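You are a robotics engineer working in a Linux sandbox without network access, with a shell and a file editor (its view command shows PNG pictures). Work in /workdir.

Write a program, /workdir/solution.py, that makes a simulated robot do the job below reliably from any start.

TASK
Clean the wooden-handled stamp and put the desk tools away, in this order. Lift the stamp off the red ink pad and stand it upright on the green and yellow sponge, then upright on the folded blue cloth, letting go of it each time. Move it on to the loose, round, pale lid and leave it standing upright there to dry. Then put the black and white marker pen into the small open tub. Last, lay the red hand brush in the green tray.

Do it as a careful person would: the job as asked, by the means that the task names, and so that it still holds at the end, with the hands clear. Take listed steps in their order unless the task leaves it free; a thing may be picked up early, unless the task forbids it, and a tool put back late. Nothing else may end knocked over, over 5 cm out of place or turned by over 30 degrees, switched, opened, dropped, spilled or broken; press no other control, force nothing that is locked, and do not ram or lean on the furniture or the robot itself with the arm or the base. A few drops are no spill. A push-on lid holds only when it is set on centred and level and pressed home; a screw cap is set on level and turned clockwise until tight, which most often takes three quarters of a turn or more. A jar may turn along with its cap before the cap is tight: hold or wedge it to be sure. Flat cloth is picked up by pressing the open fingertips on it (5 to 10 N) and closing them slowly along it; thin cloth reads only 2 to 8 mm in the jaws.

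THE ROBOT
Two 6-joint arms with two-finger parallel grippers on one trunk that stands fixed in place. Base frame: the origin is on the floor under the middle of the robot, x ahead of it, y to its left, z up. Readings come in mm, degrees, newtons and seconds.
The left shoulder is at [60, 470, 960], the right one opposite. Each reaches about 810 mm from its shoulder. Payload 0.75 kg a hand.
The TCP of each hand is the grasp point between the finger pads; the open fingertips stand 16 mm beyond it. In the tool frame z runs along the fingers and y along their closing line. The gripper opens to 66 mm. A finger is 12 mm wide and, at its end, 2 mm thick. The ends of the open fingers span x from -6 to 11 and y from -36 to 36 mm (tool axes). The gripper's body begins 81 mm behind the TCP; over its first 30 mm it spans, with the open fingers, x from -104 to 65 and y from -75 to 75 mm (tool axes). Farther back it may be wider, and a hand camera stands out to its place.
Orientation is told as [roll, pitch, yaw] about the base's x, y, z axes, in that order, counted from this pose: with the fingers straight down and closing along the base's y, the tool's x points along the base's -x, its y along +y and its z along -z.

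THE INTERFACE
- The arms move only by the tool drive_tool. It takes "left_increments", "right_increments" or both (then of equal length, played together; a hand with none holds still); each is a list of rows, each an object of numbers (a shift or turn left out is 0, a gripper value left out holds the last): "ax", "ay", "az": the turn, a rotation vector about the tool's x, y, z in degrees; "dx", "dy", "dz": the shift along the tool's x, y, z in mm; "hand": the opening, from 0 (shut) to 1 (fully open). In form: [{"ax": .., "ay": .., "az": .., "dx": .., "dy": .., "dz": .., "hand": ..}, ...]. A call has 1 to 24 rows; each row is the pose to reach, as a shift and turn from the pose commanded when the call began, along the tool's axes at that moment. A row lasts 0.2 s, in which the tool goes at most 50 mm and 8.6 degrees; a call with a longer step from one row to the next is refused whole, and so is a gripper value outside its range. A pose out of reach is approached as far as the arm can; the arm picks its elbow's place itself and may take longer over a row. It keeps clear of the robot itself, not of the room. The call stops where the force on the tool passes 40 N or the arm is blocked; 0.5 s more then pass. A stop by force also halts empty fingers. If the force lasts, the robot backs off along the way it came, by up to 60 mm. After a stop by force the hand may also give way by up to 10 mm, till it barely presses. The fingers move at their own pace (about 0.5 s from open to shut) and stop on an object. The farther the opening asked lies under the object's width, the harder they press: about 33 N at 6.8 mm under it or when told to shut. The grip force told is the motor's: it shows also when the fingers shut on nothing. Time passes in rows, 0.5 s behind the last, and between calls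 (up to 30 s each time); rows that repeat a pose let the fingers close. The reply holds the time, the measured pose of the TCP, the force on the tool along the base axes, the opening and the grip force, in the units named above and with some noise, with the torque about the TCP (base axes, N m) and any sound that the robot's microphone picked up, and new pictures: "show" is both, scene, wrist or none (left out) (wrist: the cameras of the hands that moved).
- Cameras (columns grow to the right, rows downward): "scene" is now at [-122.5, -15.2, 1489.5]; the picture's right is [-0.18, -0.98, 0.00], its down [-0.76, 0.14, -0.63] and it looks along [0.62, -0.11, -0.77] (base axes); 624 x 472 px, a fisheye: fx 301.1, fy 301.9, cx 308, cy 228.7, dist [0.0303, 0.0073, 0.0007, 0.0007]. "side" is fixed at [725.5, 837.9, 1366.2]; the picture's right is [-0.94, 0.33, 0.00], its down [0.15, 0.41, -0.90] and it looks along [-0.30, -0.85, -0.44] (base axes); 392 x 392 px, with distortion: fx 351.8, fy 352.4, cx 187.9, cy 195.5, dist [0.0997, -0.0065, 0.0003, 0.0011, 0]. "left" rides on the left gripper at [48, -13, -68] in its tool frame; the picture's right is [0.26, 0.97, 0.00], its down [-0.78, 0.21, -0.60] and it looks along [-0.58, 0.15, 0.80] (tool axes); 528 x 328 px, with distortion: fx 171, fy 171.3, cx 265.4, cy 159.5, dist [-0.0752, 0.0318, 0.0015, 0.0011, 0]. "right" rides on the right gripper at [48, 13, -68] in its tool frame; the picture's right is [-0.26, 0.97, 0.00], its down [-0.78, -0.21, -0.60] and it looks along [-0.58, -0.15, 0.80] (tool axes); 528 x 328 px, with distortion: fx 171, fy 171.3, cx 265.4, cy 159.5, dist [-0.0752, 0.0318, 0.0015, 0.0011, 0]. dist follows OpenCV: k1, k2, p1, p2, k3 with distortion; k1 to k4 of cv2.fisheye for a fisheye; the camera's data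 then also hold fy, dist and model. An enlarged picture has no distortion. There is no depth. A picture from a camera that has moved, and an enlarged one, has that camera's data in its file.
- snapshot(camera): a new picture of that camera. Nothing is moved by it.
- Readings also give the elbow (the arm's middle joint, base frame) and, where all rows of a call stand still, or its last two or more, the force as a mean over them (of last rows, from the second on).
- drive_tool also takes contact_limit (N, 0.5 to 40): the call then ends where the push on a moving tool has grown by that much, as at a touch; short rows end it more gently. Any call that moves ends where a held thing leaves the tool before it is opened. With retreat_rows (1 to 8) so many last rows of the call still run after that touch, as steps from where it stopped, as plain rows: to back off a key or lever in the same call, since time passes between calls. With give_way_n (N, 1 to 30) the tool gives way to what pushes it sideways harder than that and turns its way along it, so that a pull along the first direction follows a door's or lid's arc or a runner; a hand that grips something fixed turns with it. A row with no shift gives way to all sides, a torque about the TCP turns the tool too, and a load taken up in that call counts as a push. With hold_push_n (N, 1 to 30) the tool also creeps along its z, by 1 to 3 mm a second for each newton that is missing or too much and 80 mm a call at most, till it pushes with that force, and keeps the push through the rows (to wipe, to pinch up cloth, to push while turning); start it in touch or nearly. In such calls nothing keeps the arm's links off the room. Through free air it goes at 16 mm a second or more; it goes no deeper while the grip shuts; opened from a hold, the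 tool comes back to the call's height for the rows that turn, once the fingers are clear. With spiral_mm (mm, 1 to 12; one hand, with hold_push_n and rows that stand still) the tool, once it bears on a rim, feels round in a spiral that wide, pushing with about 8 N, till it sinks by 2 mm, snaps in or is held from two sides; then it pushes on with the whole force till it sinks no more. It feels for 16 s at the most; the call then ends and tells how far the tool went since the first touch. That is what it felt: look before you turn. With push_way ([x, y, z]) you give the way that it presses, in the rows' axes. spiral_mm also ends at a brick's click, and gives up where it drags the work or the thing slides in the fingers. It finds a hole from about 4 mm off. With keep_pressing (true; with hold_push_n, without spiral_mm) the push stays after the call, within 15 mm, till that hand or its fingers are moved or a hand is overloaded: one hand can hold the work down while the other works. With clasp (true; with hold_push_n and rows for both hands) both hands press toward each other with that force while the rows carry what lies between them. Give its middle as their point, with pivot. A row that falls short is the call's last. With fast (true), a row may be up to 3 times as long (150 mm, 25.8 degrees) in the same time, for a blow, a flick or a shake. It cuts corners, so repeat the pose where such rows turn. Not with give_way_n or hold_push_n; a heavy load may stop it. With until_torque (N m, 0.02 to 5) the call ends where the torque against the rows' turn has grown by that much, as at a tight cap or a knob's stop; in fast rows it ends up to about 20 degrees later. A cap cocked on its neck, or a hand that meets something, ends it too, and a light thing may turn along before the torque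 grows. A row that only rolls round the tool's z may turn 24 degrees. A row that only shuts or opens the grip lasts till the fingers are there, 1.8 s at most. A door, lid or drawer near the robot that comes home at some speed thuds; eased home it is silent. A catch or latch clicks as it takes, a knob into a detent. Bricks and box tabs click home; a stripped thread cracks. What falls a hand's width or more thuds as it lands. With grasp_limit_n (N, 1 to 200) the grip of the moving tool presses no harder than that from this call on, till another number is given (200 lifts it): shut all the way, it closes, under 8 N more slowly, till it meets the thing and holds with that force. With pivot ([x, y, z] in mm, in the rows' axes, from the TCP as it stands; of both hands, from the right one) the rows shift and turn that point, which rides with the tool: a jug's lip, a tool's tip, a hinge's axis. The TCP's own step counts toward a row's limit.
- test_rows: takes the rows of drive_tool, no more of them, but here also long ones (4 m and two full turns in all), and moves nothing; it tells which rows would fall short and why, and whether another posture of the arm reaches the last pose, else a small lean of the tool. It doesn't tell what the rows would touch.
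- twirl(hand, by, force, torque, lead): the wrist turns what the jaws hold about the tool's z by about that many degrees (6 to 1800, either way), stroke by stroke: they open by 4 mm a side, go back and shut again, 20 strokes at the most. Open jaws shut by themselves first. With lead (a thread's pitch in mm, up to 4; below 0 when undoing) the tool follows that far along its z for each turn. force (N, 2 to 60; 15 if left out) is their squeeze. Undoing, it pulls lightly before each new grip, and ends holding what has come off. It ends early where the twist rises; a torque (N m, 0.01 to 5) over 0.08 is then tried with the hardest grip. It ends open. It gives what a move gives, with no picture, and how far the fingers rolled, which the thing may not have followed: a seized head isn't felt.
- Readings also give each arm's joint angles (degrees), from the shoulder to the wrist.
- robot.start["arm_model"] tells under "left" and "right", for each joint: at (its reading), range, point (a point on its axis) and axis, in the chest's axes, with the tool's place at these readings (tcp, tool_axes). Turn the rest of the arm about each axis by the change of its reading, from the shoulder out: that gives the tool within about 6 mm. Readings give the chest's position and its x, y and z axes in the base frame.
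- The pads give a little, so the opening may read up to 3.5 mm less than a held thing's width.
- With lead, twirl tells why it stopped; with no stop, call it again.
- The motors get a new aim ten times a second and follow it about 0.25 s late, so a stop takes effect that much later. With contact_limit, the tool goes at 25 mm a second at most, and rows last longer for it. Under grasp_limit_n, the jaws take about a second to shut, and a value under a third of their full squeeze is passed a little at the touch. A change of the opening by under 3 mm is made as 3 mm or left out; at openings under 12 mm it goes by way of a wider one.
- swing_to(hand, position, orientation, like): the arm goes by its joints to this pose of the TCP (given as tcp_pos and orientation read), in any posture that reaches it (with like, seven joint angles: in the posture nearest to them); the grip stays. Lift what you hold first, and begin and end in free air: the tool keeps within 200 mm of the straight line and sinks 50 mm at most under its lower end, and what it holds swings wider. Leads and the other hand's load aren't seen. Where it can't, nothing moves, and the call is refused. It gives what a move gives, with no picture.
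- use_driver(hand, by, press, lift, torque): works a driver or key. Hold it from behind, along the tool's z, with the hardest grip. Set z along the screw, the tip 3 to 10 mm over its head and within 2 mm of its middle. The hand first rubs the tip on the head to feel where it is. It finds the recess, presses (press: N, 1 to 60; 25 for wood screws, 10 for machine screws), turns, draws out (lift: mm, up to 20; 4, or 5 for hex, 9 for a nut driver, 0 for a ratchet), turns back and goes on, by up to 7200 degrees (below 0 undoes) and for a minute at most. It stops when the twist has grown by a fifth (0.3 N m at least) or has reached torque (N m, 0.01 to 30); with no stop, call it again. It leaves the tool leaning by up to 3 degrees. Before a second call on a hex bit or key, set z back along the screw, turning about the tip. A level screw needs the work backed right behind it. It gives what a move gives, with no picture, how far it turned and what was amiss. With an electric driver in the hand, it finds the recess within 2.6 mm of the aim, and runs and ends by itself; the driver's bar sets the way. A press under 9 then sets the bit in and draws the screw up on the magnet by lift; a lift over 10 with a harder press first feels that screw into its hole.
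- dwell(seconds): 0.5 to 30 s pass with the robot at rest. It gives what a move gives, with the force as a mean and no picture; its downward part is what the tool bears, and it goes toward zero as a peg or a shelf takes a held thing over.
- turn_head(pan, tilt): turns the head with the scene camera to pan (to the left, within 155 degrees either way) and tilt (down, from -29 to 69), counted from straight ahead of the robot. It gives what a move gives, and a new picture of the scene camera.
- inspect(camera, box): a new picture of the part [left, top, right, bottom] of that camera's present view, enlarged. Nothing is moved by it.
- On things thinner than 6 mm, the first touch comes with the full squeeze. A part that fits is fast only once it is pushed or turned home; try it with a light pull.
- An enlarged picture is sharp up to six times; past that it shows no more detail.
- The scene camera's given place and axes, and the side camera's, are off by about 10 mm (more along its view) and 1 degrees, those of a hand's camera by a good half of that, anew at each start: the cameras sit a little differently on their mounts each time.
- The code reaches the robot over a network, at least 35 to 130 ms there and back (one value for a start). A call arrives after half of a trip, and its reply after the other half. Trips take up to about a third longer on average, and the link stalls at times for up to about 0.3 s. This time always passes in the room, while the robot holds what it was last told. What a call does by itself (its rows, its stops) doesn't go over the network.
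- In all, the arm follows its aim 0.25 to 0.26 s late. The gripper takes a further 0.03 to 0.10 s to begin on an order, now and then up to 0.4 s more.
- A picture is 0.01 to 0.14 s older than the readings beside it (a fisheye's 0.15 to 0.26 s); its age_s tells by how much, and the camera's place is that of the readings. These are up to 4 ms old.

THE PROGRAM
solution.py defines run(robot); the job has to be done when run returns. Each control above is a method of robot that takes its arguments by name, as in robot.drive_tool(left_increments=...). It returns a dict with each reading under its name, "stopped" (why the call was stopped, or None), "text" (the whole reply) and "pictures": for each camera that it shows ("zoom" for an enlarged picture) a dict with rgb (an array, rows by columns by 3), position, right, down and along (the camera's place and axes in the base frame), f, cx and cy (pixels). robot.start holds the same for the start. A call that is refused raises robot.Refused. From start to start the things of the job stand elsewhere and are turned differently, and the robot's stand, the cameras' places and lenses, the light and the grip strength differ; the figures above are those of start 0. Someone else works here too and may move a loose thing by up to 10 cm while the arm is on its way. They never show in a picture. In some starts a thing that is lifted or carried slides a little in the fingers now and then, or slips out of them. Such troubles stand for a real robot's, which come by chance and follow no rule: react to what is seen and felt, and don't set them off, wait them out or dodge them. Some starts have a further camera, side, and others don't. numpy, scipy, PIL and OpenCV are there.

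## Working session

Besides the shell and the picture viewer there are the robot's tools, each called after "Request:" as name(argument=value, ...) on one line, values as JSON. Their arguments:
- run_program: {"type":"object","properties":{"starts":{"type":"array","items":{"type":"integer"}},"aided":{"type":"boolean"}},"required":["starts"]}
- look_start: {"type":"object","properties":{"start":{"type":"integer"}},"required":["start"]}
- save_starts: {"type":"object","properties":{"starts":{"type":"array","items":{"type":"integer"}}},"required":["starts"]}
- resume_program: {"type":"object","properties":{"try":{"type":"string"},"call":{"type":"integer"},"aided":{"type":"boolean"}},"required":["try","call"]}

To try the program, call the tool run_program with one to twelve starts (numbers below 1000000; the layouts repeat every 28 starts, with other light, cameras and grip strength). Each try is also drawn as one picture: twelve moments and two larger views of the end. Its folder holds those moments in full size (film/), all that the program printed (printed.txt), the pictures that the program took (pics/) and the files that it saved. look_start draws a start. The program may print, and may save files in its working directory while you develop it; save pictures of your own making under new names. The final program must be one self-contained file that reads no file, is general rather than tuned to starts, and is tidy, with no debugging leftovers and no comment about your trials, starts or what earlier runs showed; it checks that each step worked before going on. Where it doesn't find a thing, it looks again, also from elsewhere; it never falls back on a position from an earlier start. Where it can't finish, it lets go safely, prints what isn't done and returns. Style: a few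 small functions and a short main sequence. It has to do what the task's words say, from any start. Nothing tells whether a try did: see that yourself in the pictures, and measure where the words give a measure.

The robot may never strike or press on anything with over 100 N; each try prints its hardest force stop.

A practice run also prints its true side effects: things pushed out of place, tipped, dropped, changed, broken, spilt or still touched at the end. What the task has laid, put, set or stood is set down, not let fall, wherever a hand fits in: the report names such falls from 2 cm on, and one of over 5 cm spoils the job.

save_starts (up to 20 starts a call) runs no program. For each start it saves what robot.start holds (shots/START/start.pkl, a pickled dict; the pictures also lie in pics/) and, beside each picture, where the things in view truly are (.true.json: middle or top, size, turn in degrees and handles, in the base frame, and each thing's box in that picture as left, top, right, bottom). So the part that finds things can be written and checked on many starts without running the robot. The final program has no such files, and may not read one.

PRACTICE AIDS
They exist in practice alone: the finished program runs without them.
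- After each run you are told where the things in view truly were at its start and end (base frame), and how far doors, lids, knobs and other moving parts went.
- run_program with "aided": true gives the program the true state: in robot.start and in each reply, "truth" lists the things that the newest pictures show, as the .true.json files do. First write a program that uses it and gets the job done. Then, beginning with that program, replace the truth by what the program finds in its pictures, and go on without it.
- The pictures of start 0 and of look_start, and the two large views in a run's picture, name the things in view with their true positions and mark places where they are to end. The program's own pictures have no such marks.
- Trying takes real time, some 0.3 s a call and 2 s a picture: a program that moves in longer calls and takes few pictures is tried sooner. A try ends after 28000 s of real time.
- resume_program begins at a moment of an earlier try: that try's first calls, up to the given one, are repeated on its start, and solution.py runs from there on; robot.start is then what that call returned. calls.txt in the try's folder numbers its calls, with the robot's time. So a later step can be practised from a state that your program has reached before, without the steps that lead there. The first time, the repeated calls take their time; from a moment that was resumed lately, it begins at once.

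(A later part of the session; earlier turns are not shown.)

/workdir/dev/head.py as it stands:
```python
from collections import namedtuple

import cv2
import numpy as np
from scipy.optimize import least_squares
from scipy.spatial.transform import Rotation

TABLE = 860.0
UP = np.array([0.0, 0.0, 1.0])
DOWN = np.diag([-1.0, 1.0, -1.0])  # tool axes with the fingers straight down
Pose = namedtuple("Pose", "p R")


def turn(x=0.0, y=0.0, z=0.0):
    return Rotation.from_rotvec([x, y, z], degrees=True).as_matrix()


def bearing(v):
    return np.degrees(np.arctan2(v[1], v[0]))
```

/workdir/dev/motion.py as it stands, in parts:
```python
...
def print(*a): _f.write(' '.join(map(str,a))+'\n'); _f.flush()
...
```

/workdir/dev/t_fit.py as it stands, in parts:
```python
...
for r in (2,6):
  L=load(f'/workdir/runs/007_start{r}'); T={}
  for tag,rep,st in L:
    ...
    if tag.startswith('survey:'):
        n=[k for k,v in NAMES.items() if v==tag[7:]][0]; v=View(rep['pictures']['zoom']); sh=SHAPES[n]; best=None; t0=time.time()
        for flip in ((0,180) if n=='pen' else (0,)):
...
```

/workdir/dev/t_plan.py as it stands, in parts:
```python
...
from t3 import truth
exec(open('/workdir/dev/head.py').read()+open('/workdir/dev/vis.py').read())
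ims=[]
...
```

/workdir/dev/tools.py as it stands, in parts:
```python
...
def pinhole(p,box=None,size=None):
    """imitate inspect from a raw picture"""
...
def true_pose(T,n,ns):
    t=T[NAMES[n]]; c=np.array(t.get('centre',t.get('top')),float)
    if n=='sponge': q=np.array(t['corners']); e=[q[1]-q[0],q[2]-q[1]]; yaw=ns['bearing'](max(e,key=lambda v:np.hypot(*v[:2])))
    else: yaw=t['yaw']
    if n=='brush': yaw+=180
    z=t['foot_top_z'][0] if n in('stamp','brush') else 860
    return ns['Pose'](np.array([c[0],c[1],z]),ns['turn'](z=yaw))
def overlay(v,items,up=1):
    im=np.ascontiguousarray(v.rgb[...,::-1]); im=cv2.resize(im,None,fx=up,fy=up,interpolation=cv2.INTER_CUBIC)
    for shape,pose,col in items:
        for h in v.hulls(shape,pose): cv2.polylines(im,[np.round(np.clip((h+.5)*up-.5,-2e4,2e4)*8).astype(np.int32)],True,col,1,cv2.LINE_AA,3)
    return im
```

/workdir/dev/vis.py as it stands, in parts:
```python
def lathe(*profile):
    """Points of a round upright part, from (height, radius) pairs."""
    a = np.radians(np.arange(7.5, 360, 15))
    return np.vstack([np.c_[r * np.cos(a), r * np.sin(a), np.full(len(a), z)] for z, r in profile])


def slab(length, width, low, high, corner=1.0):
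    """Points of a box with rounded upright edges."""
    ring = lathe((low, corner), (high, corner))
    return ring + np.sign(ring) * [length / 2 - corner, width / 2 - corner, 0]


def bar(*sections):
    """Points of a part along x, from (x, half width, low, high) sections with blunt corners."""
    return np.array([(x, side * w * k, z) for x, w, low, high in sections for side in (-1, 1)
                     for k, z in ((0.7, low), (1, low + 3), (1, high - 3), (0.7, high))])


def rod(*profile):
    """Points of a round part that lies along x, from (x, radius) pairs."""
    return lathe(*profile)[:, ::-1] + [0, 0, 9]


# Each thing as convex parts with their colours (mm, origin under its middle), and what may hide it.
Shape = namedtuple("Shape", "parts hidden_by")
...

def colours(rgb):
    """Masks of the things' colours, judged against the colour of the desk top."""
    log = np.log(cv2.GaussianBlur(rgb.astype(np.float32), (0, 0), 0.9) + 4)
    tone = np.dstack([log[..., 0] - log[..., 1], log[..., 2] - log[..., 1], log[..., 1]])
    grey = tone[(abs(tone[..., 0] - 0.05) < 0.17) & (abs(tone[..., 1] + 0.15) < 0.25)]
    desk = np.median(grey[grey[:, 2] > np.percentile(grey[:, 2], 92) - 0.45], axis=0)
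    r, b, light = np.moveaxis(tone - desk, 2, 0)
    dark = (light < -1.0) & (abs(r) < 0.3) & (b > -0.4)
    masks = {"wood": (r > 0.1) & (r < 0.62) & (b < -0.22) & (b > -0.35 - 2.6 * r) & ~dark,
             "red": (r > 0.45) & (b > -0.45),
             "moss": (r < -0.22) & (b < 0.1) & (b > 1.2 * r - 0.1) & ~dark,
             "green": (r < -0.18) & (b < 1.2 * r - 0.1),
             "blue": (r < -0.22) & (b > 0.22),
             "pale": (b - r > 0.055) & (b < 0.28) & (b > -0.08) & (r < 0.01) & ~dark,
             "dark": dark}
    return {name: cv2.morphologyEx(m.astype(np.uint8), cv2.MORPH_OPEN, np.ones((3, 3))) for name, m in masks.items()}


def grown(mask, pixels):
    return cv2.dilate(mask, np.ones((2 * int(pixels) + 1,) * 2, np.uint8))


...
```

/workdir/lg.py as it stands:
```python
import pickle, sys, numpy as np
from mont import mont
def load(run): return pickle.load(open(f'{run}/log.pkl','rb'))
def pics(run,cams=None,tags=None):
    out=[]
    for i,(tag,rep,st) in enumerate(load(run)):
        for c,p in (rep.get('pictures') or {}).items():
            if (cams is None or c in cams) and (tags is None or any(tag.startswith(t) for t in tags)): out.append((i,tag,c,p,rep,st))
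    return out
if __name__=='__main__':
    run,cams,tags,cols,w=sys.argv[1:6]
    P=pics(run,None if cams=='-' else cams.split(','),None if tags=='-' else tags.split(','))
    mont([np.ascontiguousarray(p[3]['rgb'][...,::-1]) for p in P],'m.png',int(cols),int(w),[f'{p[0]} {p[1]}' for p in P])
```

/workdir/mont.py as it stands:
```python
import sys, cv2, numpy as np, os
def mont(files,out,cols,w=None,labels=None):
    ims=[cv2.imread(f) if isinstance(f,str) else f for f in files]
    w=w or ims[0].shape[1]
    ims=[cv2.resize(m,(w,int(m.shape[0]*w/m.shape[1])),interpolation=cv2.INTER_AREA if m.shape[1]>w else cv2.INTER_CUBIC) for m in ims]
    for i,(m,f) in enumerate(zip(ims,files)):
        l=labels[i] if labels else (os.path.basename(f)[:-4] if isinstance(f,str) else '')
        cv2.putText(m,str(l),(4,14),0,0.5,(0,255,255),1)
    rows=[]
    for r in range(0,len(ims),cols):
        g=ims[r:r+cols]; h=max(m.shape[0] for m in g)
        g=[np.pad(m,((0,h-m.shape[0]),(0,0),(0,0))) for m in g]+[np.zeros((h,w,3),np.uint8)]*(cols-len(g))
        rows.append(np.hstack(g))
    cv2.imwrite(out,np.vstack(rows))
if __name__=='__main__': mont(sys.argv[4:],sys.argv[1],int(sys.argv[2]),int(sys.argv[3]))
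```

View /workdir/m.png

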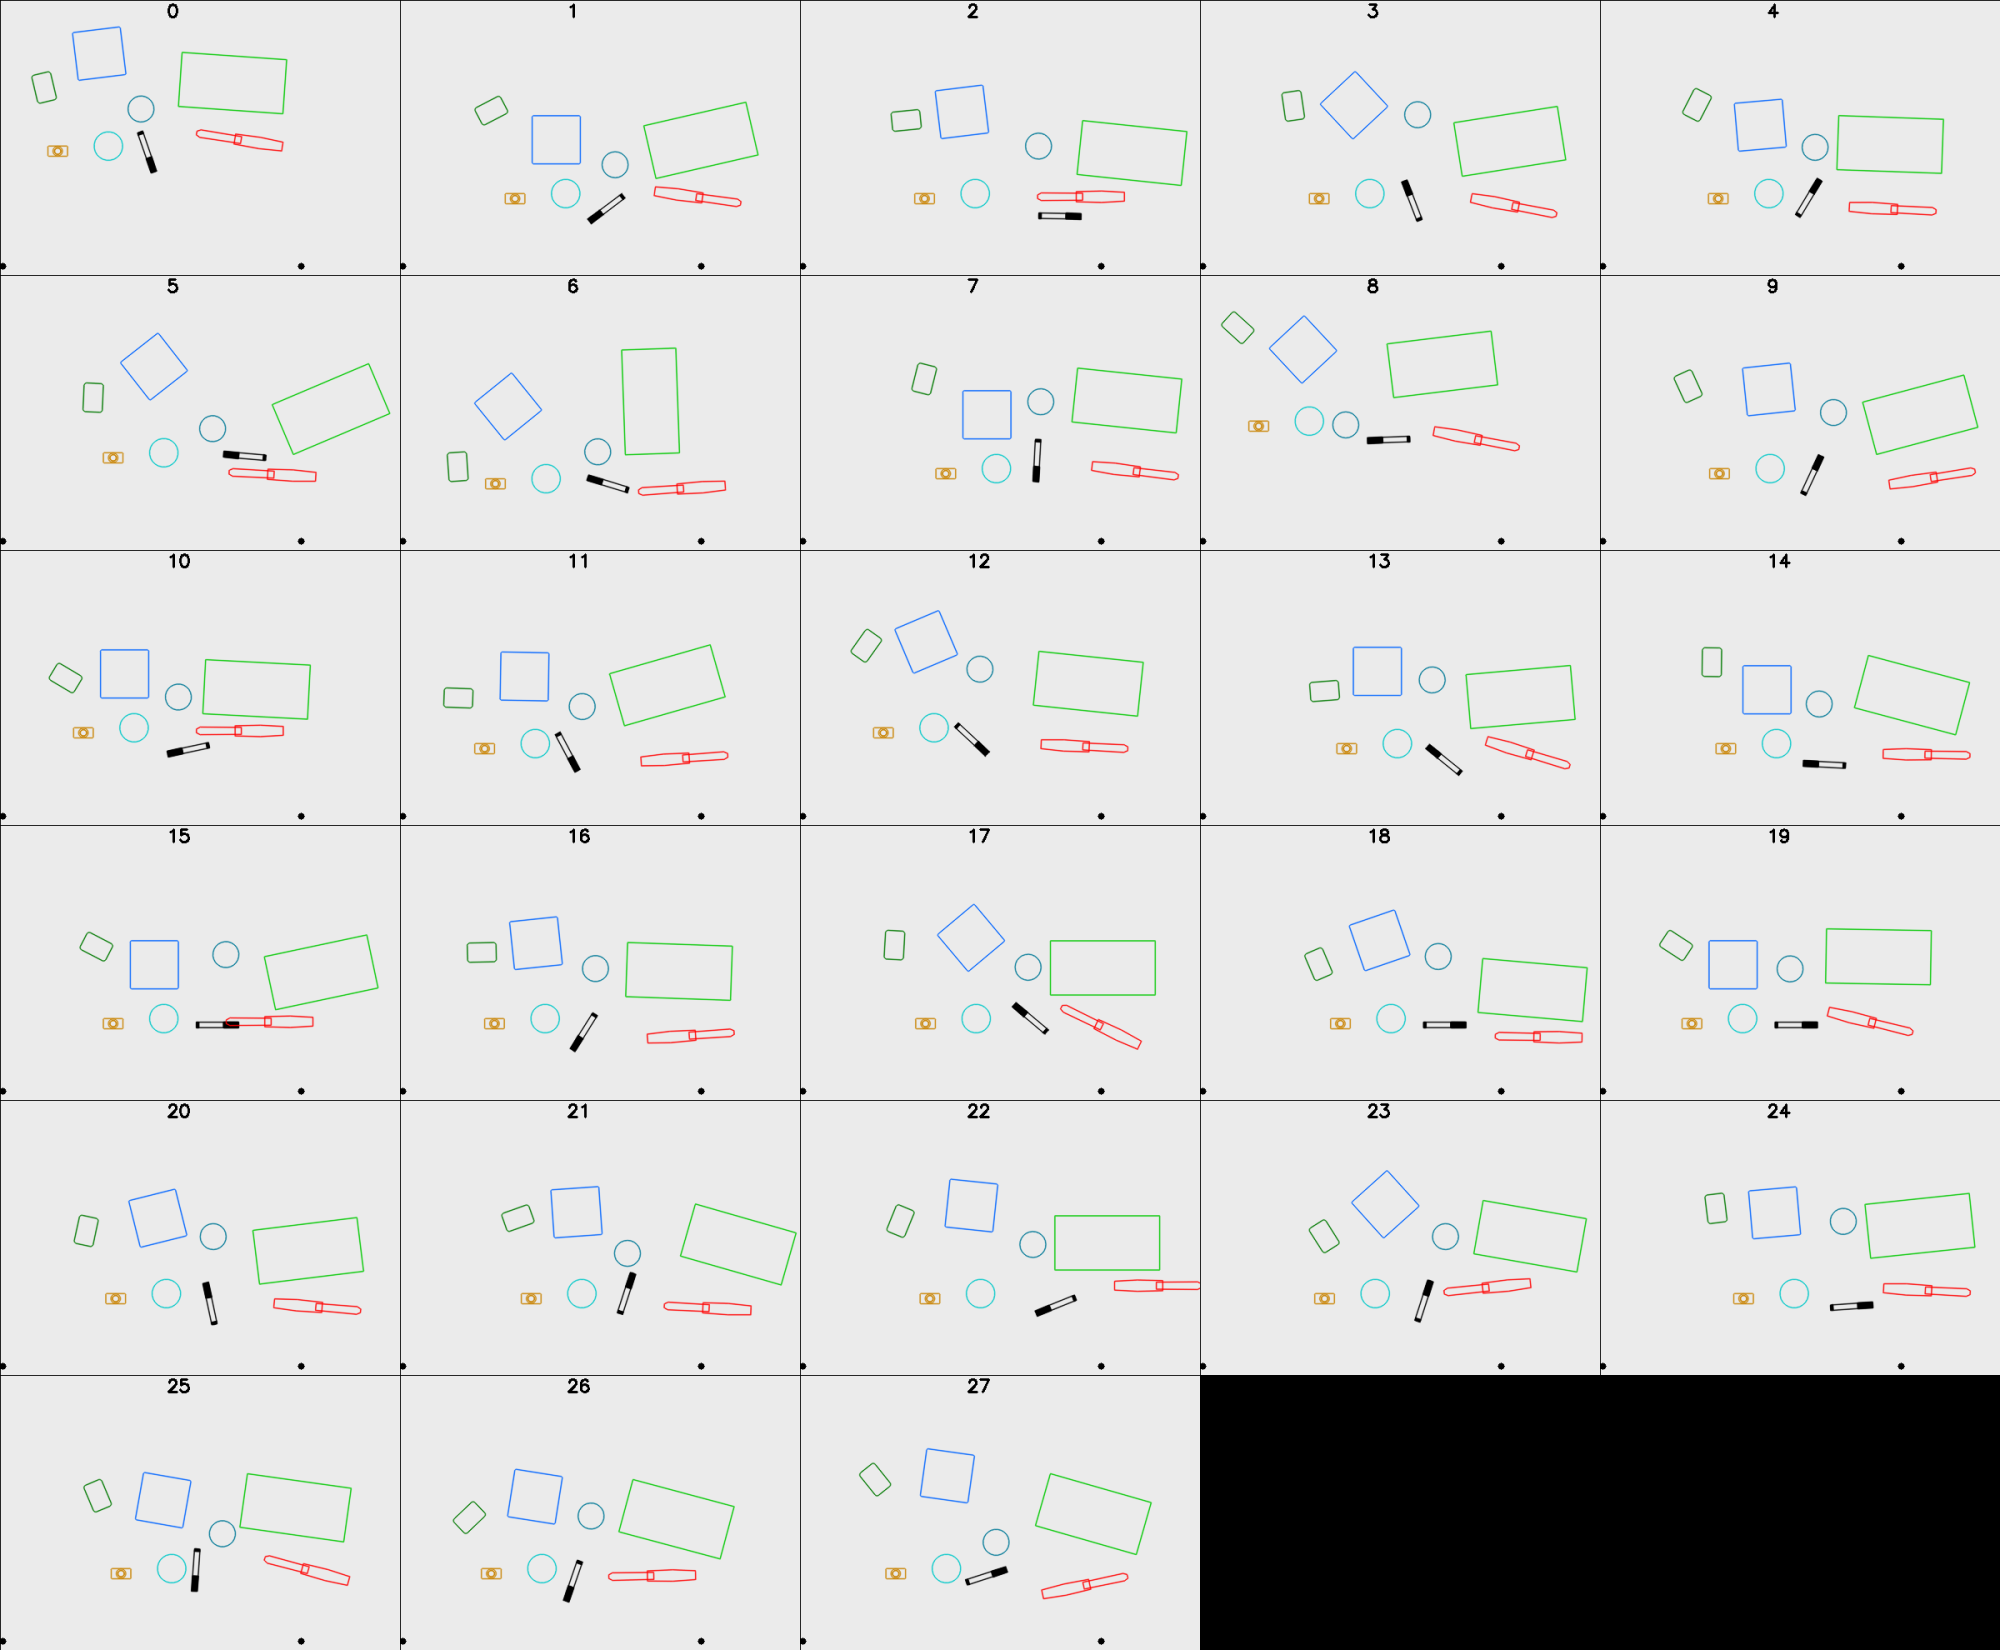

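```bash
cd /workdir/dev && cp vis.py vis1.py && python3 - <<'EOF'
s=open('vis1.py').read()
a=s[:s.index('# Each thing as convex')]
col=s[s.index('def colours'):s.index('def grown')]
new=a+'''# Each thing as convex parts with their colours (mm, origin under its middle); a part with no colour
# only hides the others' edges.
Shape = namedtuple("Shape", "parts hidden_by band")
SHAPES = {
    "stamp": Shape([("wood", slab(62, 27, 4, 17, 2)), (None, slab(54, 26, -2, 12)), ("wood", lathe((17, 8.5), (29, 7))),
                    ("wood", lathe((27, 7), (42, 11))),
                    ("wood", lathe((38, 9), (54, 15), (61, 16), (70, 14), (78, 7.5)))], ["dark"], 4),
    "sponge": Shape([("moss", slab(91, 61, 25, 32, 9))], ["dark", "wood"], 7),
    "cloth": Shape([("blue", slab(152, 152, 0, 18, 5))], ["dark", "wood"], 10),
    "lid": Shape([("pale", lathe((0, 45), (9, 45)))], ["dark", "wood"], 6),
    "tub": Shape([("pale", lathe((0, 37), (67, 41)))], ["dark", "red"], 6),
    "pen": Shape([("dark", rod((19, 9.3), (66, 9))), ("pale", rod((-60, 8.7), (19, 8.7))), ("dark", rod((-67, 8.3), (-60, 8.5)))], ["red"], 5),
    "brush": Shape([("red", bar((-132, 14, 50, 68), (-60, 18, 50, 68), (20, 16, 50, 68))),
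                    ("red", bar((0, 11, 57, 72), (130, 12, 62, 78), (142, 6, 64, 77)))], ["dark"], 8),
    "tray": Shape([("green", slab(331, 171, 0, 40))], ["dark", "red", "wood"], 12),
}
OTHER, HIDDEN, OWN = range(3)
VOTES = np.array([[-1, -0.7, -1], [0, 0, 0], [1, 0.3, -0.3]])  # by what lies inside and outside an outline


'''+col+'''def placed(points, pose):
    return points @ pose.R.T + pose.p


class View:
    """An undistorted picture with its camera and its colour masks."""

    def __init__(self, picture, shift=0.0):
        f, along = picture["f"], picture["along"]
        self.eye, self.f = picture["position"] + shift, f
        self.K = np.array([f * picture["right"] + picture["cx"] * along, f * picture["down"] + picture["cy"] * along, along])
        self.masks = colours(picture["rgb"])
        self.rgb = picture["rgb"]  #DBG

    def project(self, points):
        h = (points - self.eye) @ self.K.T
        return h[..., :2] / np.maximum(h[..., 2:], 5)

    def scale(self, points):
        """Pixels per mm at these points."""
        return self.f / np.maximum((points - self.eye) @ self.K[2], 40)

    def on_level(self, pixels, z):
        """Where the rays through these pixels meet a height."""
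        rays = np.c_[pixels, np.ones(len(pixels))] @ np.linalg.inv(self.K).T
        return self.eye + rays * (z - self.eye[2]) / np.minimum(rays[:, 2:], -0.02)

    def evidence(self, shape):
        """For each part of a shape, whether a pixel has its colour, may hide it, or is something else."""
        hidden = cv2.dilate(sum(self.masks[colour] for colour in shape.hidden_by), np.ones((7, 7))) > 0
        layers = np.array([np.where(self.masks.get(colour, 0), OWN, hidden) for colour, _ in shape.parts], np.uint8)
        layers[:, [0, -1]] = layers[:, :, [0, -1]] = HIDDEN
        return layers

    def outline(self, shape, pose, count):
        """Points of a shape's silhouette: their places, their normals in the picture and their parts."""
        rims, samples = [], []
        for _, points in shape.parts:
            world = placed(points, pose)
            rim = world[cv2.convexHull(self.project(world).astype(np.float32), returnPoints=False)[:, 0]]
            corners = self.project(rim)
            edges = np.roll(corners, -1, axis=0) - corners
            lengths = np.linalg.norm(edges, axis=1) + 1e-9
            rims.append((rim, corners, lengths, edges[:, ::-1] * [1, -1] / lengths[:, None]))
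        spacing = sum(lengths.sum() for _, _, lengths, _ in rims) / count
        for part, (rim, _, lengths, normals) in enumerate(rims):
            at = np.interp(np.arange(spacing / 2, lengths.sum(), spacing), np.r_[0, lengths.cumsum()], range(len(rim) + 1))
            i = at.astype(int) % len(rim)
            points = rim[i] + (at % 1)[:, None] * (np.roll(rim, -1, axis=0) - rim)[i]
            samples.append(np.c_[points, normals[i], np.full(len(i), part)][:len(i) if shape.parts[part][0] else 0])
        samples = np.vstack(samples)
        for _, corners, _, normals in rims:
            samples = samples[(self.project(samples[:, :3]) @ normals.T - (corners * normals).sum(1)).max(1) > -0.1]
        return samples[:, :3], samples[:, 3:5], samples[:, 5].astype(int)


def read(layers, parts, pixels):
    columns, rows = np.moveaxis(np.rint(pixels).astype(int), -1, 0)
    return layers[parts, np.clip(rows, 0, layers.shape[1] - 1), np.clip(columns, 0, layers.shape[2] - 1)]


def votes(view, layers, outline, band, shifts=np.zeros((1, 3))):
    """How well an outline, shifted in each of these ways, parts a thing's colour from the rest (1 at best)."""
    points, normals, parts = outline
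    pixels = view.project(points + shifts[:, None])
    across = normals * band * view.scale(points)[:, None]
    return VOTES[read(layers, parts, pixels - across), read(layers, parts, pixels + across)].mean(1)


def refine(view, layers, shape, pose, leeway):
    """Pull a shape's outline on to the colour edges near it; leeway is in mm along and degrees about the base axes."""
    middle = np.vstack([points for _, points in shape.parts]).mean(0)
    about, x, leeway = placed(middle, pose), np.zeros(6), np.array(leeway, float)

    def moved(x):
        rotation = turn(*x[3:] * leeway[3:])
        return Pose(about + x[:3] * leeway[:3] - rotation @ pose.R @ middle, rotation @ pose.R)

    for reach in np.geomspace(2 * shape.band, 2.5, 10):
        points, normals, parts = view.outline(shape, moved(x), 300)
        local, scale = (points - moved(x).p) @ moved(x).R, view.scale(points)
        steps = np.linspace(-reach, reach, 41)
        line = read(layers, parts, view.project(points) + steps[:, None, None] * scale[:, None] * normals)
        gaps = np.where((line[:-1] == OWN) & (line[1:] == OTHER), (steps[:-1] + reach / 40)[:, None], 1e3)
        gap = gaps[abs(gaps).argmin(0), range(len(points))]
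        across = lambda v: (view.project(placed(local, moved(v))) * normals).sum(1) / scale
        slopes = np.array([across(x + 0.01 * unit) - across(x) for unit in np.eye(6)]).T / 0.01
        weights = 2 * np.maximum(1 - (gap / reach) ** 2, 0) ** 2 / reach ** 2
        x += np.linalg.solve(slopes.T * weights @ slopes + np.eye(6), slopes.T @ (weights * gap) - x)
    return votes(view, layers, view.outline(shape, moved(x), 300), 2.5)[0], moved(x)


def fit(view, shape, guesses, reach, leeway):
    """The best pose of a shape within reach mm of any of the guesses, and its score."""
    layers, steps = view.evidence(shape), np.arange(-(reach // shape.band), reach // shape.band + 1) * shape.band
    shifts = np.array([(x, y, 0) for x in steps for y in steps])
    rough = []
    for guess in guesses:
        scores = votes(view, layers, view.outline(shape, guess, 100), shape.band, shifts)
        rough.append((scores.max(), Pose(guess.p + shifts[scores.argmax()], guess.R)))
    best = sorted(rough, key=lambda found: -found[0])[:4]
    return max((refine(view, layers, shape, pose, leeway) for _, pose in best), key=lambda found: found[0], default=(0, None))
'''
open('vis.py','w').write(new)
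t=open('tools.py').read()
t=t[:t.index('def overlay')]+'''def overlay(v,items,up=1):
    im=np.ascontiguousarray(v.rgb[...,::-1]); im=cv2.resize(im,None,fx=up,fy=up,interpolation=cv2.INTER_CUBIC)
    for shape,pose,col in items:
        if pose is None: continue
        for q in v.project(v.outline(shape,pose,250)[0]): cv2.circle(im,tuple(np.round(np.clip((q+.5)*up-.5,-2e4,2e4)*8).astype(int).tolist()),8,col,-1,cv2.LINE_AA,3)
    return im
def replay(run):
    T={}
    for i,(tag,rep,st) in enumerate(load(run)):
        for t in rep.get('truth',[]) or []:
            n='small bowl cover tub' if t['name']=='tub' else t['name']
            if 'centre' in t or n not in T or 'centre' not in T[n]: T[n]=t
        yield i,tag,rep,st,T
'''
open('tools.py','w').write(t)
EOF
cat > t_shape.py <<'EOF'
from tools import *
import time
exec(open('/workdir/dev/head.py').read()+open('/workdir/dev/vis.py').read())
ims=[]
for r in (6,0,5):
  for i,tag,rep,st,T in replay(f'/workdir/runs/007_start{r}'):
    if tag in('survey:rubber stamp','stamp30'):
        p=list(rep['pictures'].values())[0]; scene='zoom' in rep['pictures']
        v=View(pinhole(p,[110,0,420,310],528)); sh=SHAPES['stamp']; P=true_pose(T,'stamp',globals())
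        t0=time.time()
        s,Q=fit(v,sh,[P],40,[20,20,.01,.01,.01,10] if scene else [10,10,10,4,4,10])
        print(r,tag,np.round(Q.p-P.p,1),np.round(Rotation.from_matrix(Q.R@P.R.T).as_rotvec(degrees=True),1),round(s,2),round(time.time()-t0,2))
        up=2
        im=overlay(v,[(sh,Q,(0,255,0))],up); u=(v.project(Q.p+[0,0,35])*up).astype(int); w=250
        im=np.pad(im,((w,w),(w,w),(0,0))); ims.append(im[u[1]:u[1]+2*w,u[0]:u[0]+2*w].copy())
mont(ims,'/workdir/m.png',4,440,['']*len(ims))
EOF
python3 t_shape.py
```

```text
6 survey:rubber stamp [ 7.2 -3.9 -0. ] [-0.  -0.   2.4] 0.89 0.02
6 stamp30 [ 1.3 -0.5  4.1] [ 0.4 -1.2  0.4] 0.88 0.02
6 stamp30 [1.1 1.4 3. ] [2.3 0.  2. ] 0.95 0.02
6 stamp30 [-0.9  0.6  5.3] [2.6 3.4 1.6] 0.76 0.02
0 survey:rubber stamp [-12.4 -11.7   0. ] [-0.   0.   1.1] 0.7 0.02
0 stamp30 [-12.    4.4  11.3] [-1.1  0.8  0.5] 0.78 0.02
0 stamp30 [-13.7  11.    5.5] [ 0.2 -1.3  1.7] 0.41 0.02
0 stamp30 [-10.9   9.9   4.9] [-1.  -1.3  0.9] 0.44 0.02
5 survey:rubber stamp [-7.  13.1 -0. ] [ 0.  -0.   1.1] 0.71 0.02
5 stamp30 [-5.6 13.9 -6.1] [ 1.7  3.8 -0.3] 0.77 0.02
5 stamp30 [-29.6  23.6   2.6] [ 1.9  1.  10.6] 0.18 0.02
5 stamp30 [-8.5 14.3 -4.5] [-2.8  0.8 -2.6] 0.06 0.02
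```

View /workdir/m.png

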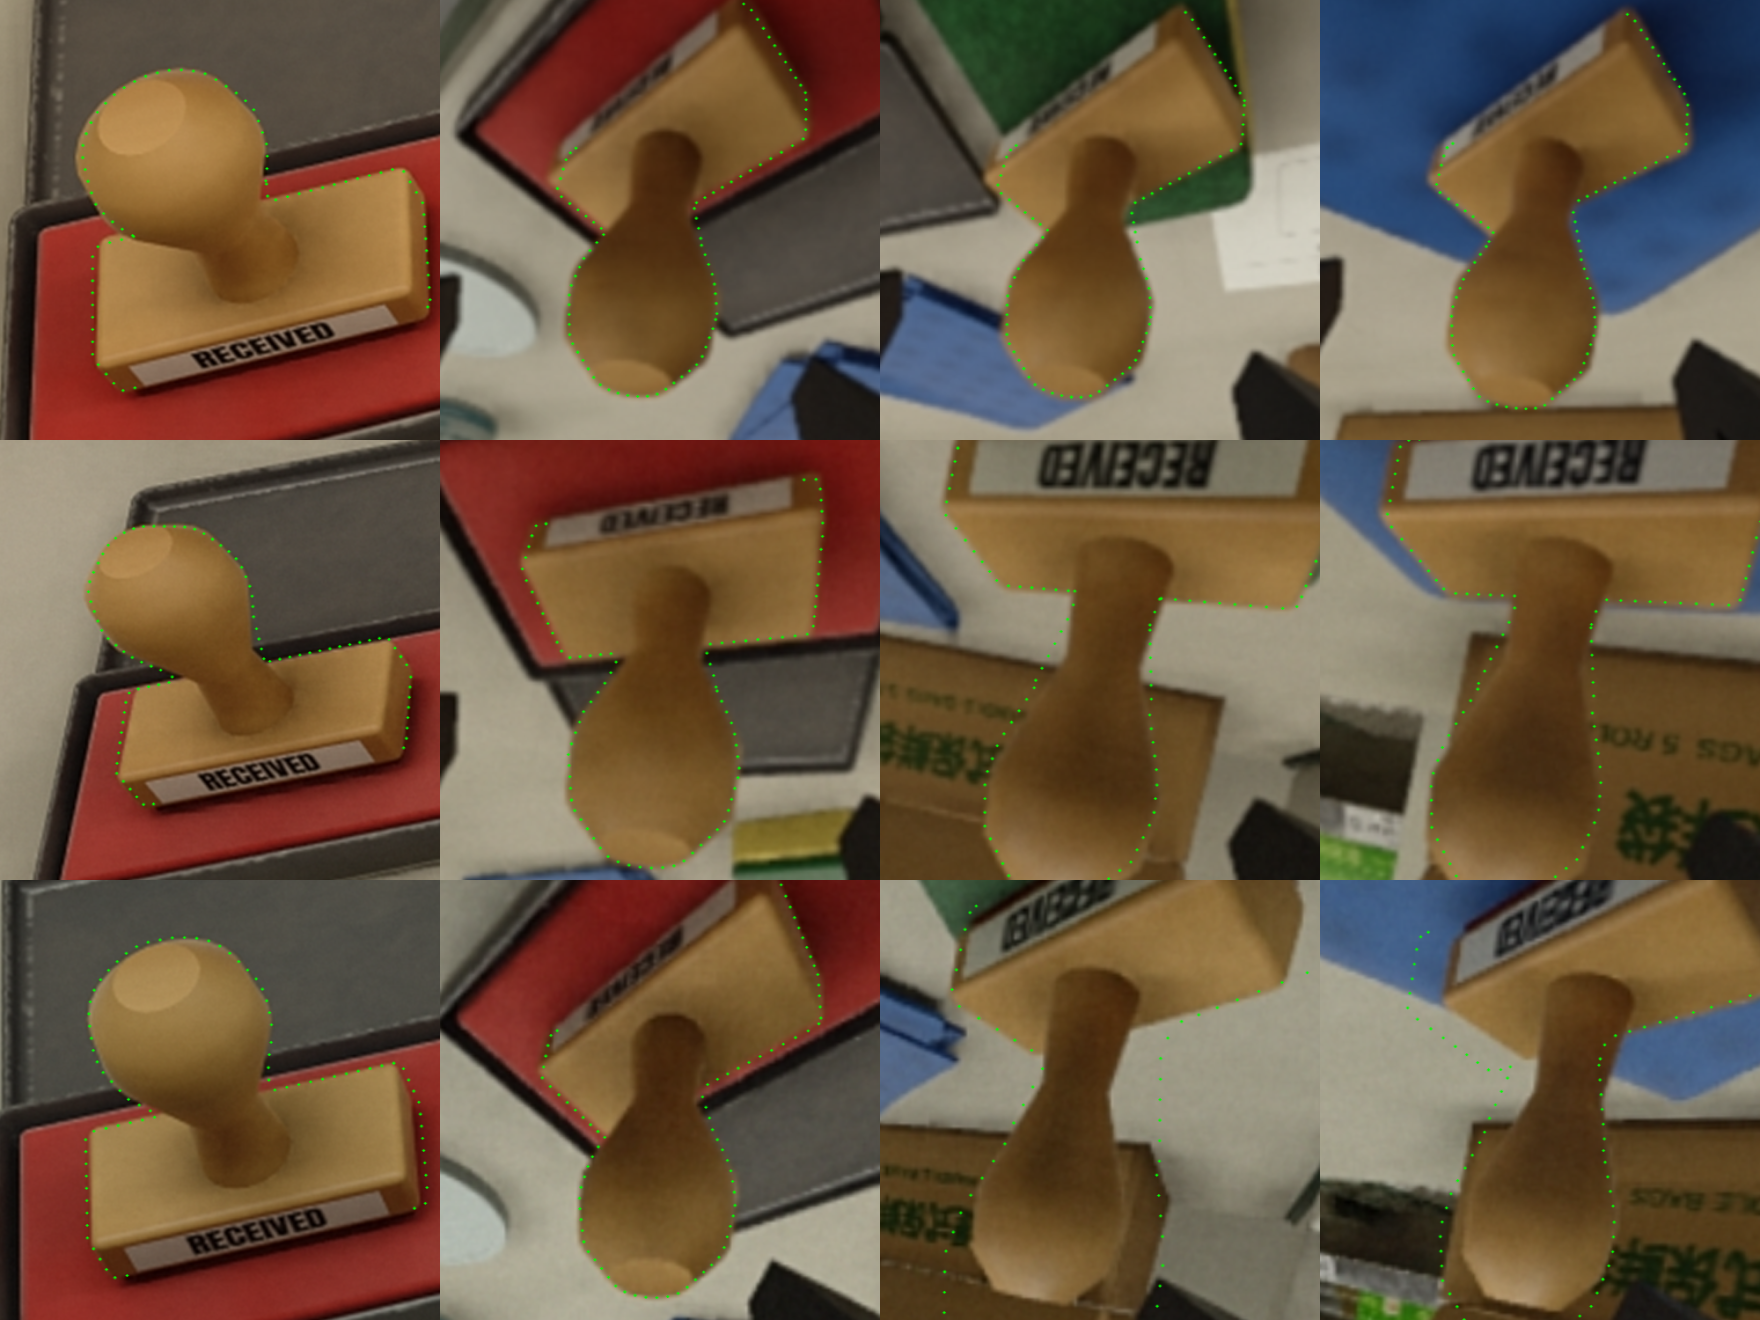

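```bash
cd /workdir/dev && python3 - <<'EOF'
s=open('vis.py').read()
s=s.replace('''    layers, steps = view.evidence(shape), np.arange(-(reach // shape.band), reach // shape.band + 1) * shape.band
    shifts = np.array([(x, y, 0) for x in steps for y in steps])
    rough = []
''','''    steps = [np.arange(-(span // shape.band), span // shape.band + 1) * shape.band for span in (reach, reach, leeway[2])]
    layers, shifts, rough = view.evidence(shape), np.array(list(product(*steps))), []
''')
open('vis.py','w').write(s)
h=open('head.py').read().replace('from collections import namedtuple\n','from collections import namedtuple\nfrom itertools import product\n').replace('from scipy.optimize import least_squares\n','')
open('head.py','w').write(h)
EOF
cat > t_opt.py <<'EOF'
from tools import *
import time
exec(open('/workdir/dev/head.py').read()+open('/workdir/dev/vis.py').read())
def shape(p):
    L,W,top,r0,h1,r1,h2,r2,h3,r3,h4,r4,r5=p
    return Shape([("wood", slab(L, W, 4, top, 2)), (None, slab(L-6, W-1, -2, 12)), ("wood", lathe((top, r0), (h1, r1))),
                    ("wood", lathe((h1, r1), (h2, r2), (h3, r3), (h4, r4), (78, r5)))], ["dark"], 4)
p=np.array([60,28,18,8.5,36,7,54,15,61,16,71,14,7.5])
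D=[]
for r in (6,0,5,2,13,23):
  for i,tag,rep,st,T in replay(f'/workdir/runs/007_start{r}'):
    if tag in('survey:rubber stamp','stamp30','stamp70'):
        pc=list(rep['pictures'].values())[0]; scene='zoom' in rep['pictures']
        v=View(pinhole(pc,[110,0,420,310],528)); P=true_pose(T,'stamp',globals()); lw=[20,20,3,.01,.01,10] if scene else [12,12,12,4,4,10]
        s,Q=fit(v,shape(p),[P],30,lw)
        print(r,tag,np.round(Q.p-P.p,1),np.round(Rotation.from_matrix(Q.R@P.R.T).as_rotvec(degrees=True),1),round(s,2))
        if s>0.3: D.append((v,v.evidence(shape(p)),Q,lw))
def ev(p,poses):
    sh=shape(p); return np.mean([np.mean([votes(v,l,v.outline(sh,Q,400),b)[0] for b in(0.6,1.2)]) for (v,l,_,_),Q in zip(D,poses)])
for it in range(6):
    poses=[refine(v,l,shape(p),Q,lw)[1] for v,l,Q,lw in D]; best=ev(p,poses)
    for k in range(len(p)):
        for d in(1,-1,.4,-.4):
            q=p.copy(); q[k]+=d; e=ev(q,poses)
            if e>best: best,p=e,q
    print(round(best,3),np.round(p,1))
EOF
time python3 t_opt.py
```

```text
6 survey:rubber stamp [ 5.5 -4.7  1.5] [-0.  -0.   1.5] 0.9
6 stamp70 [ 0.6 -1.6  3.2] [-0.2 -1.1  0.8] 0.91
6 stamp30 [0.6 0.3 4.2] [ 0.5 -1.   2.2] 0.84
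6 stamp70 [-1.8 -0.1  3.4] [ 1.3  1.4 -1.5] 0.9
6 stamp30 [-0.9  1.5  3.2] [1.9 1.  0.9] 0.9
6 stamp70 [-0.2 -1.3  2.1] [2.4 3.7 0.1] 0.84
6 stamp30 [-2.4  0.6  5.4] [2.1 4.  0.9] 0.72
0 survey:rubber stamp [-14.4 -12.9   1.5] [-0.   0.  -0.1] 0.69
0 stamp70 [-12.6   3.2  13.3] [-1.6 -1.5  0.1] 0.78
0 stamp30 [-12.8   4.9  11.8] [-1.1  0.4  0.1] 0.78
0 stamp70 [-15.6  10.7   6.2] [-0.3  1.3  2.5] 0.57
0 stamp30 [-15.8  11.    5.3] [-0.4 -0.8  0.7] 0.45
0 stamp70 [-10.2   9.9   3.8] [-1.2 -0.5  0.7] 0.47
0 stamp30 [-13.4  10.5   5. ] [-1.3 -0.8  0.6] 0.42
5 survey:rubber stamp [-5.8 13.9 -2.7] [ 0.  -0.   0.6] 0.66
5 stamp70 [-9.1 14.7 -6.5] [1.  3.3 0.3] 0.87
5 stamp30 [-7.1 14.8 -5.2] [1.7 3.9 0.9] 0.74
5 stamp70 [ -4.8  17.6 -12.9] [1.4 5.6 4. ] 0.52
5 stamp30 [ -3.6   9.4 -13.1] [0.3 3.5 0.2] 0.41
5 stamp70 [ -0.5  15.5 -14.6] [1.4 1.3 3.4] 0.42
5 stamp30 [  2.1  13.2 -13.4] [-0.2  3.2  0.6] 0.36
2 survey:rubber stamp [ -9.1 -13.2   1.6] [ 0.  0. -2.] 0.69
2 stamp70 [ 3.4 -7.9 -8.2] [0.2 0.3 1.6] 0.97
2 stamp30 [ 3.1 -6.7 -7.7] [1.4 1.3 1.6] 0.87
2 stamp70 [ 1.3 -4.7 -0. ] [1.7 5.8 3.9] 0.56
2 stamp30 [ 3.4 -5.8 -1.2] [0.9 4.1 2.8] 0.46
2 stamp70 [ 4.8 -8.1 -2.9] [2.4 5.6 3.6] 0.73
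2 stamp30 [ 10.6 -13.3  -6.8] [1.  3.9 3.2] 0.49
13 survey:rubber stamp [-5.6 -3.5  2.9] [-0.  -0.   0.2] 0.89
13 stamp70 [-11.2  13.2   2.2] [-0.3  4.1  5.4] 0.92
13 stamp30 [-8.4 15.1  3.3] [0.1 4.6 5.7] 0.87
13 stamp70 [-10.5  14.3  -1.5] [-1.4  7.2  4.1] 0.71
13 stamp30 [-11.3  16.5   0.6] [-1.5  7.7  5.5] 0.57
13 stamp70 [-9.2 14.2 -1.2] [-0.2  8.6  4.7] 0.9
13 stamp30 [-6.2 13.9 -2. ] [-1.3  7.2  3.9] 0.69
23 survey:rubber stamp [1.5 5.5 0.1] [ 0.  -0.  -0.9] 0.9
23 stamp70 [ 4.7 -6.5 -1.8] [ 0.9 -0.3  2.4] 0.9
23 stamp30 [ 5.4 -4.9 -0.3] [1.2 0.1 2.6] 0.82
23 stamp70 [10.7  4.   3. ] [ 0.5  3.  -1.6] 0.41
23 stamp30 [15.2  2.7  1.2] [ 0.5 -2.6 -2. ] 0.42
23 stamp70 [14.5 -1.5  1.5] [ 0.1  1.8 -1.6] 0.49
23 stamp30 [11.3  0.7  3.2] [-0.6  1.1 -1.6] 0.41
0.558 [60.4 28.  18.   7.1 37.4  7.  55.  15.  61.  15.6 71.  14.   7.5]
0.572 [60.4 27.6 18.   7.1 37.8  7.  56.  15.  62.  15.6 71.  14.   7.5]
0.578 [60.4 27.6 18.   7.5 37.8  6.6 56.  15.  62.  15.6 70.6 14.   7.5]
0.586 [60.4 27.6 18.   7.5 37.2  6.6 56.  15.  63.4 15.6 70.6 14.   7.5]
0.587 [60.4 27.6 18.   7.5 36.8  6.6 56.  15.  62.4 15.6 70.6 14.   7.5]
0.586 [60.4 27.6 18.   7.5 37.2  6.6 56.  15.  62.4 15.6 70.6 14.   7.5]
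real	0m20.348s
user	0m22.175s
sys	0m0.589s
```

```bash
cd /workdir/dev && python3 - <<'EOF'
s=open('vis.py').read()
i=s.index('    "stamp": Shape('); j=s.index('    "sponge": Shape')
s=s[:i]+'''    "stamp": Shape([("wood", slab(60, 28, 4, 18, 2)), (None, slab(54, 27, -2, 12)), ("wood", lathe((18, 7.5), (37, 6.6))),
                    ("wood", lathe((37, 6.6), (56, 15), (62, 15.6), (71, 14), (78, 7.5)))], ["dark"], 4),
'''+s[j:]
open('vis.py','w').write(s)
EOF
cat > t_fing.py <<'EOF'
from tools import *
import pickle
exec(open('/workdir/dev/head.py').read()+open('/workdir/dev/vis.py').read())
def finger(side):
    pts=[(x,side*y,z) for z,xs,ys in((16,(-5,5),(33,35)),(-14,(-15.5,15.5),(33,47.6))) for x in xs for y in ys]
    return np.array(pts,float)
F=Shape([("dark",finger(1)),("dark",finger(-1))],[],3)
ims=[]
for i in (0,1,2,3):
    st=pickle.load(open(f'/workdir/shots/{i}/start.pkl','rb'))
    for h in('left','right'):
        v=View(pinhole(st['pictures'][h],[150,70,380,250],528))
        P=Pose(np.array(st[h+'_tcp_pos']),Rotation.from_euler('xyz',st[h+'_orientation'],degrees=True).as_matrix()@DOWN)
        v.rgb=(255*(v.rgb/255)**0.55).astype(np.uint8)
        ims.append(overlay(v,[(F,P,(0,255,0))])[60:-60])
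mont(ims,'/workdir/m.png',4,480,['']*len(ims))
EOF
python3 t_fing.py
```

```text
(no output)
```

View /workdir/m.png

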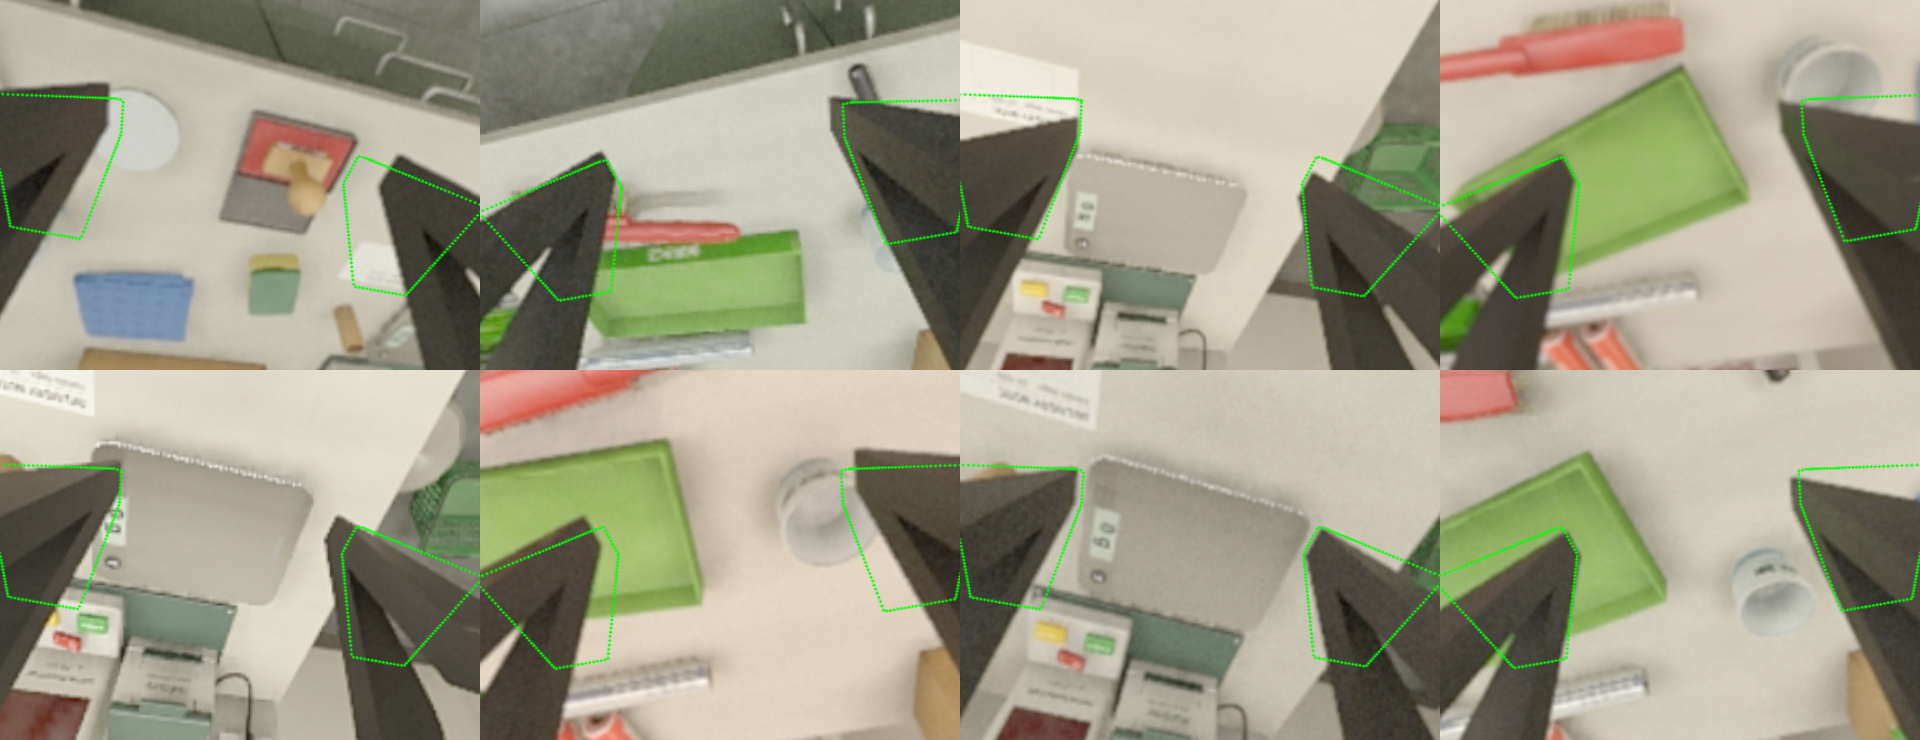

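```bash
cd /workdir/dev && sed -i 's/hidden = cv2.dilate(sum(self.masks\[colour\] for colour in shape.hidden_by), np.ones((7, 7))) > 0/hidden = cv2.dilate(sum((self.masks[colour] for colour in shape.hidden_by), 0 * self.masks["dark"]), np.ones((7, 7))) > 0/' vis.py && cat > t_fing.py <<'EOF'
from tools import *
import pickle
exec(open('/workdir/dev/head.py').read()+open('/workdir/dev/vis.py').read())
def shape(p):
    a,t,b,c,zt=p
    finger=lambda side: np.array([(x,side*y,z) for z,xs,ys in((zt,(-a,a),(33,33+t)),(-24,(-b,b),(33,c))) for x in xs for y in ys],float)
    return Shape([("dark",finger(1)),("dark",finger(-1)),(None,slab(60,140,-30,-12))],[],2.5)
p=np.array([5,2,19,52,16.])
D=[]
for i in range(40):
    st=pickle.load(open(f'/workdir/shots/{i}/start.pkl','rb'))
    for h in('left','right'):
        v=View(pinhole(st['pictures'][h],[130,40,400,290],528))
        P=Pose(np.array(st[h+'_tcp_pos']),Rotation.from_euler('xyz',st[h+'_orientation'],degrees=True).as_matrix()@DOWN)
        D.append((v,v.evidence(shape(p)),P,st['pictures'][h]))
lw=[8,8,12,.3,.3,.5]
def ev(p,poses):
    sh=shape(p); return np.mean([np.mean([votes(v,l,v.outline(sh,Q,300),b)[0] for b in(0.3,0.7)]) for (v,l,_,_),Q in zip(D,poses)])
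for it in range(3):
    F=[fit(v,shape(p),[P],12,lw) for v,l,P,_ in D]; poses=[f[1] for f in F]; best=ev(p,poses)
    S=np.array([(Q.p-d[2].p)@d[2].R for Q,d in zip(poses,D)])
    print('mean',S[::2].mean(0).round(1),S[1::2].mean(0).round(1),'sd',S.std(0).round(1),'max',abs(S).max(0).round(1),'scores',np.sort([f[0] for f in F])[[0,1,2,5,10,40]].round(2))
    for k in range(len(p)-1):
        for d in(1,-1,.4,-.4):
            q=p.copy(); q[k]+=d; e=ev(q,poses)
            if e>best: best,p=e,q
    print(round(best,3),np.round(p,1))
o=np.argsort([f[0] for f in F])[[0,1,2,3,5,10,20,40]]
ims=[]
for k in o:
    v=D[k][0]; v.rgb=(255*(v.rgb/255)**0.55).astype(np.uint8); ims.append(overlay(v,[(shape(p),poses[k],(0,255,0))])[100:-100])
mont(ims,'/workdir/m.png',4,480,[f'{k//2} {F[k][0]:.2f}' for k in o])
EOF
time python3 t_fing.py
```

```text
mean [  9.9 -10.1  10. ] [ 9.9 -9.9 10.1] sd [0.  0.1 0.1] max [10.  10.2 10.2] scores [nan nan nan nan nan nan]
nan [ 5.  2. 19. 52. 16.]
mean [  9.9 -10.1  10. ] [ 9.9 -9.9 10.1] sd [0.  0.1 0.1] max [10.  10.2 10.2] scores [nan nan nan nan nan nan]
nan [ 5.  2. 19. 52. 16.]
mean [  9.9 -10.1  10. ] [ 9.9 -9.9 10.1] sd [0.  0.1 0.1] max [10.  10.2 10.2] scores [nan nan nan nan nan nan]
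nan [ 5.  2. 19. 52. 16.]<string>:148: RuntimeWarning: Mean of empty slice.
numpy/_core/_methods.py:136: RuntimeWarning: invalid value encountered in divide
  ret = um.true_divide(

real	0m8.744s
user	0m11.289s
sys	0m0.908s
```

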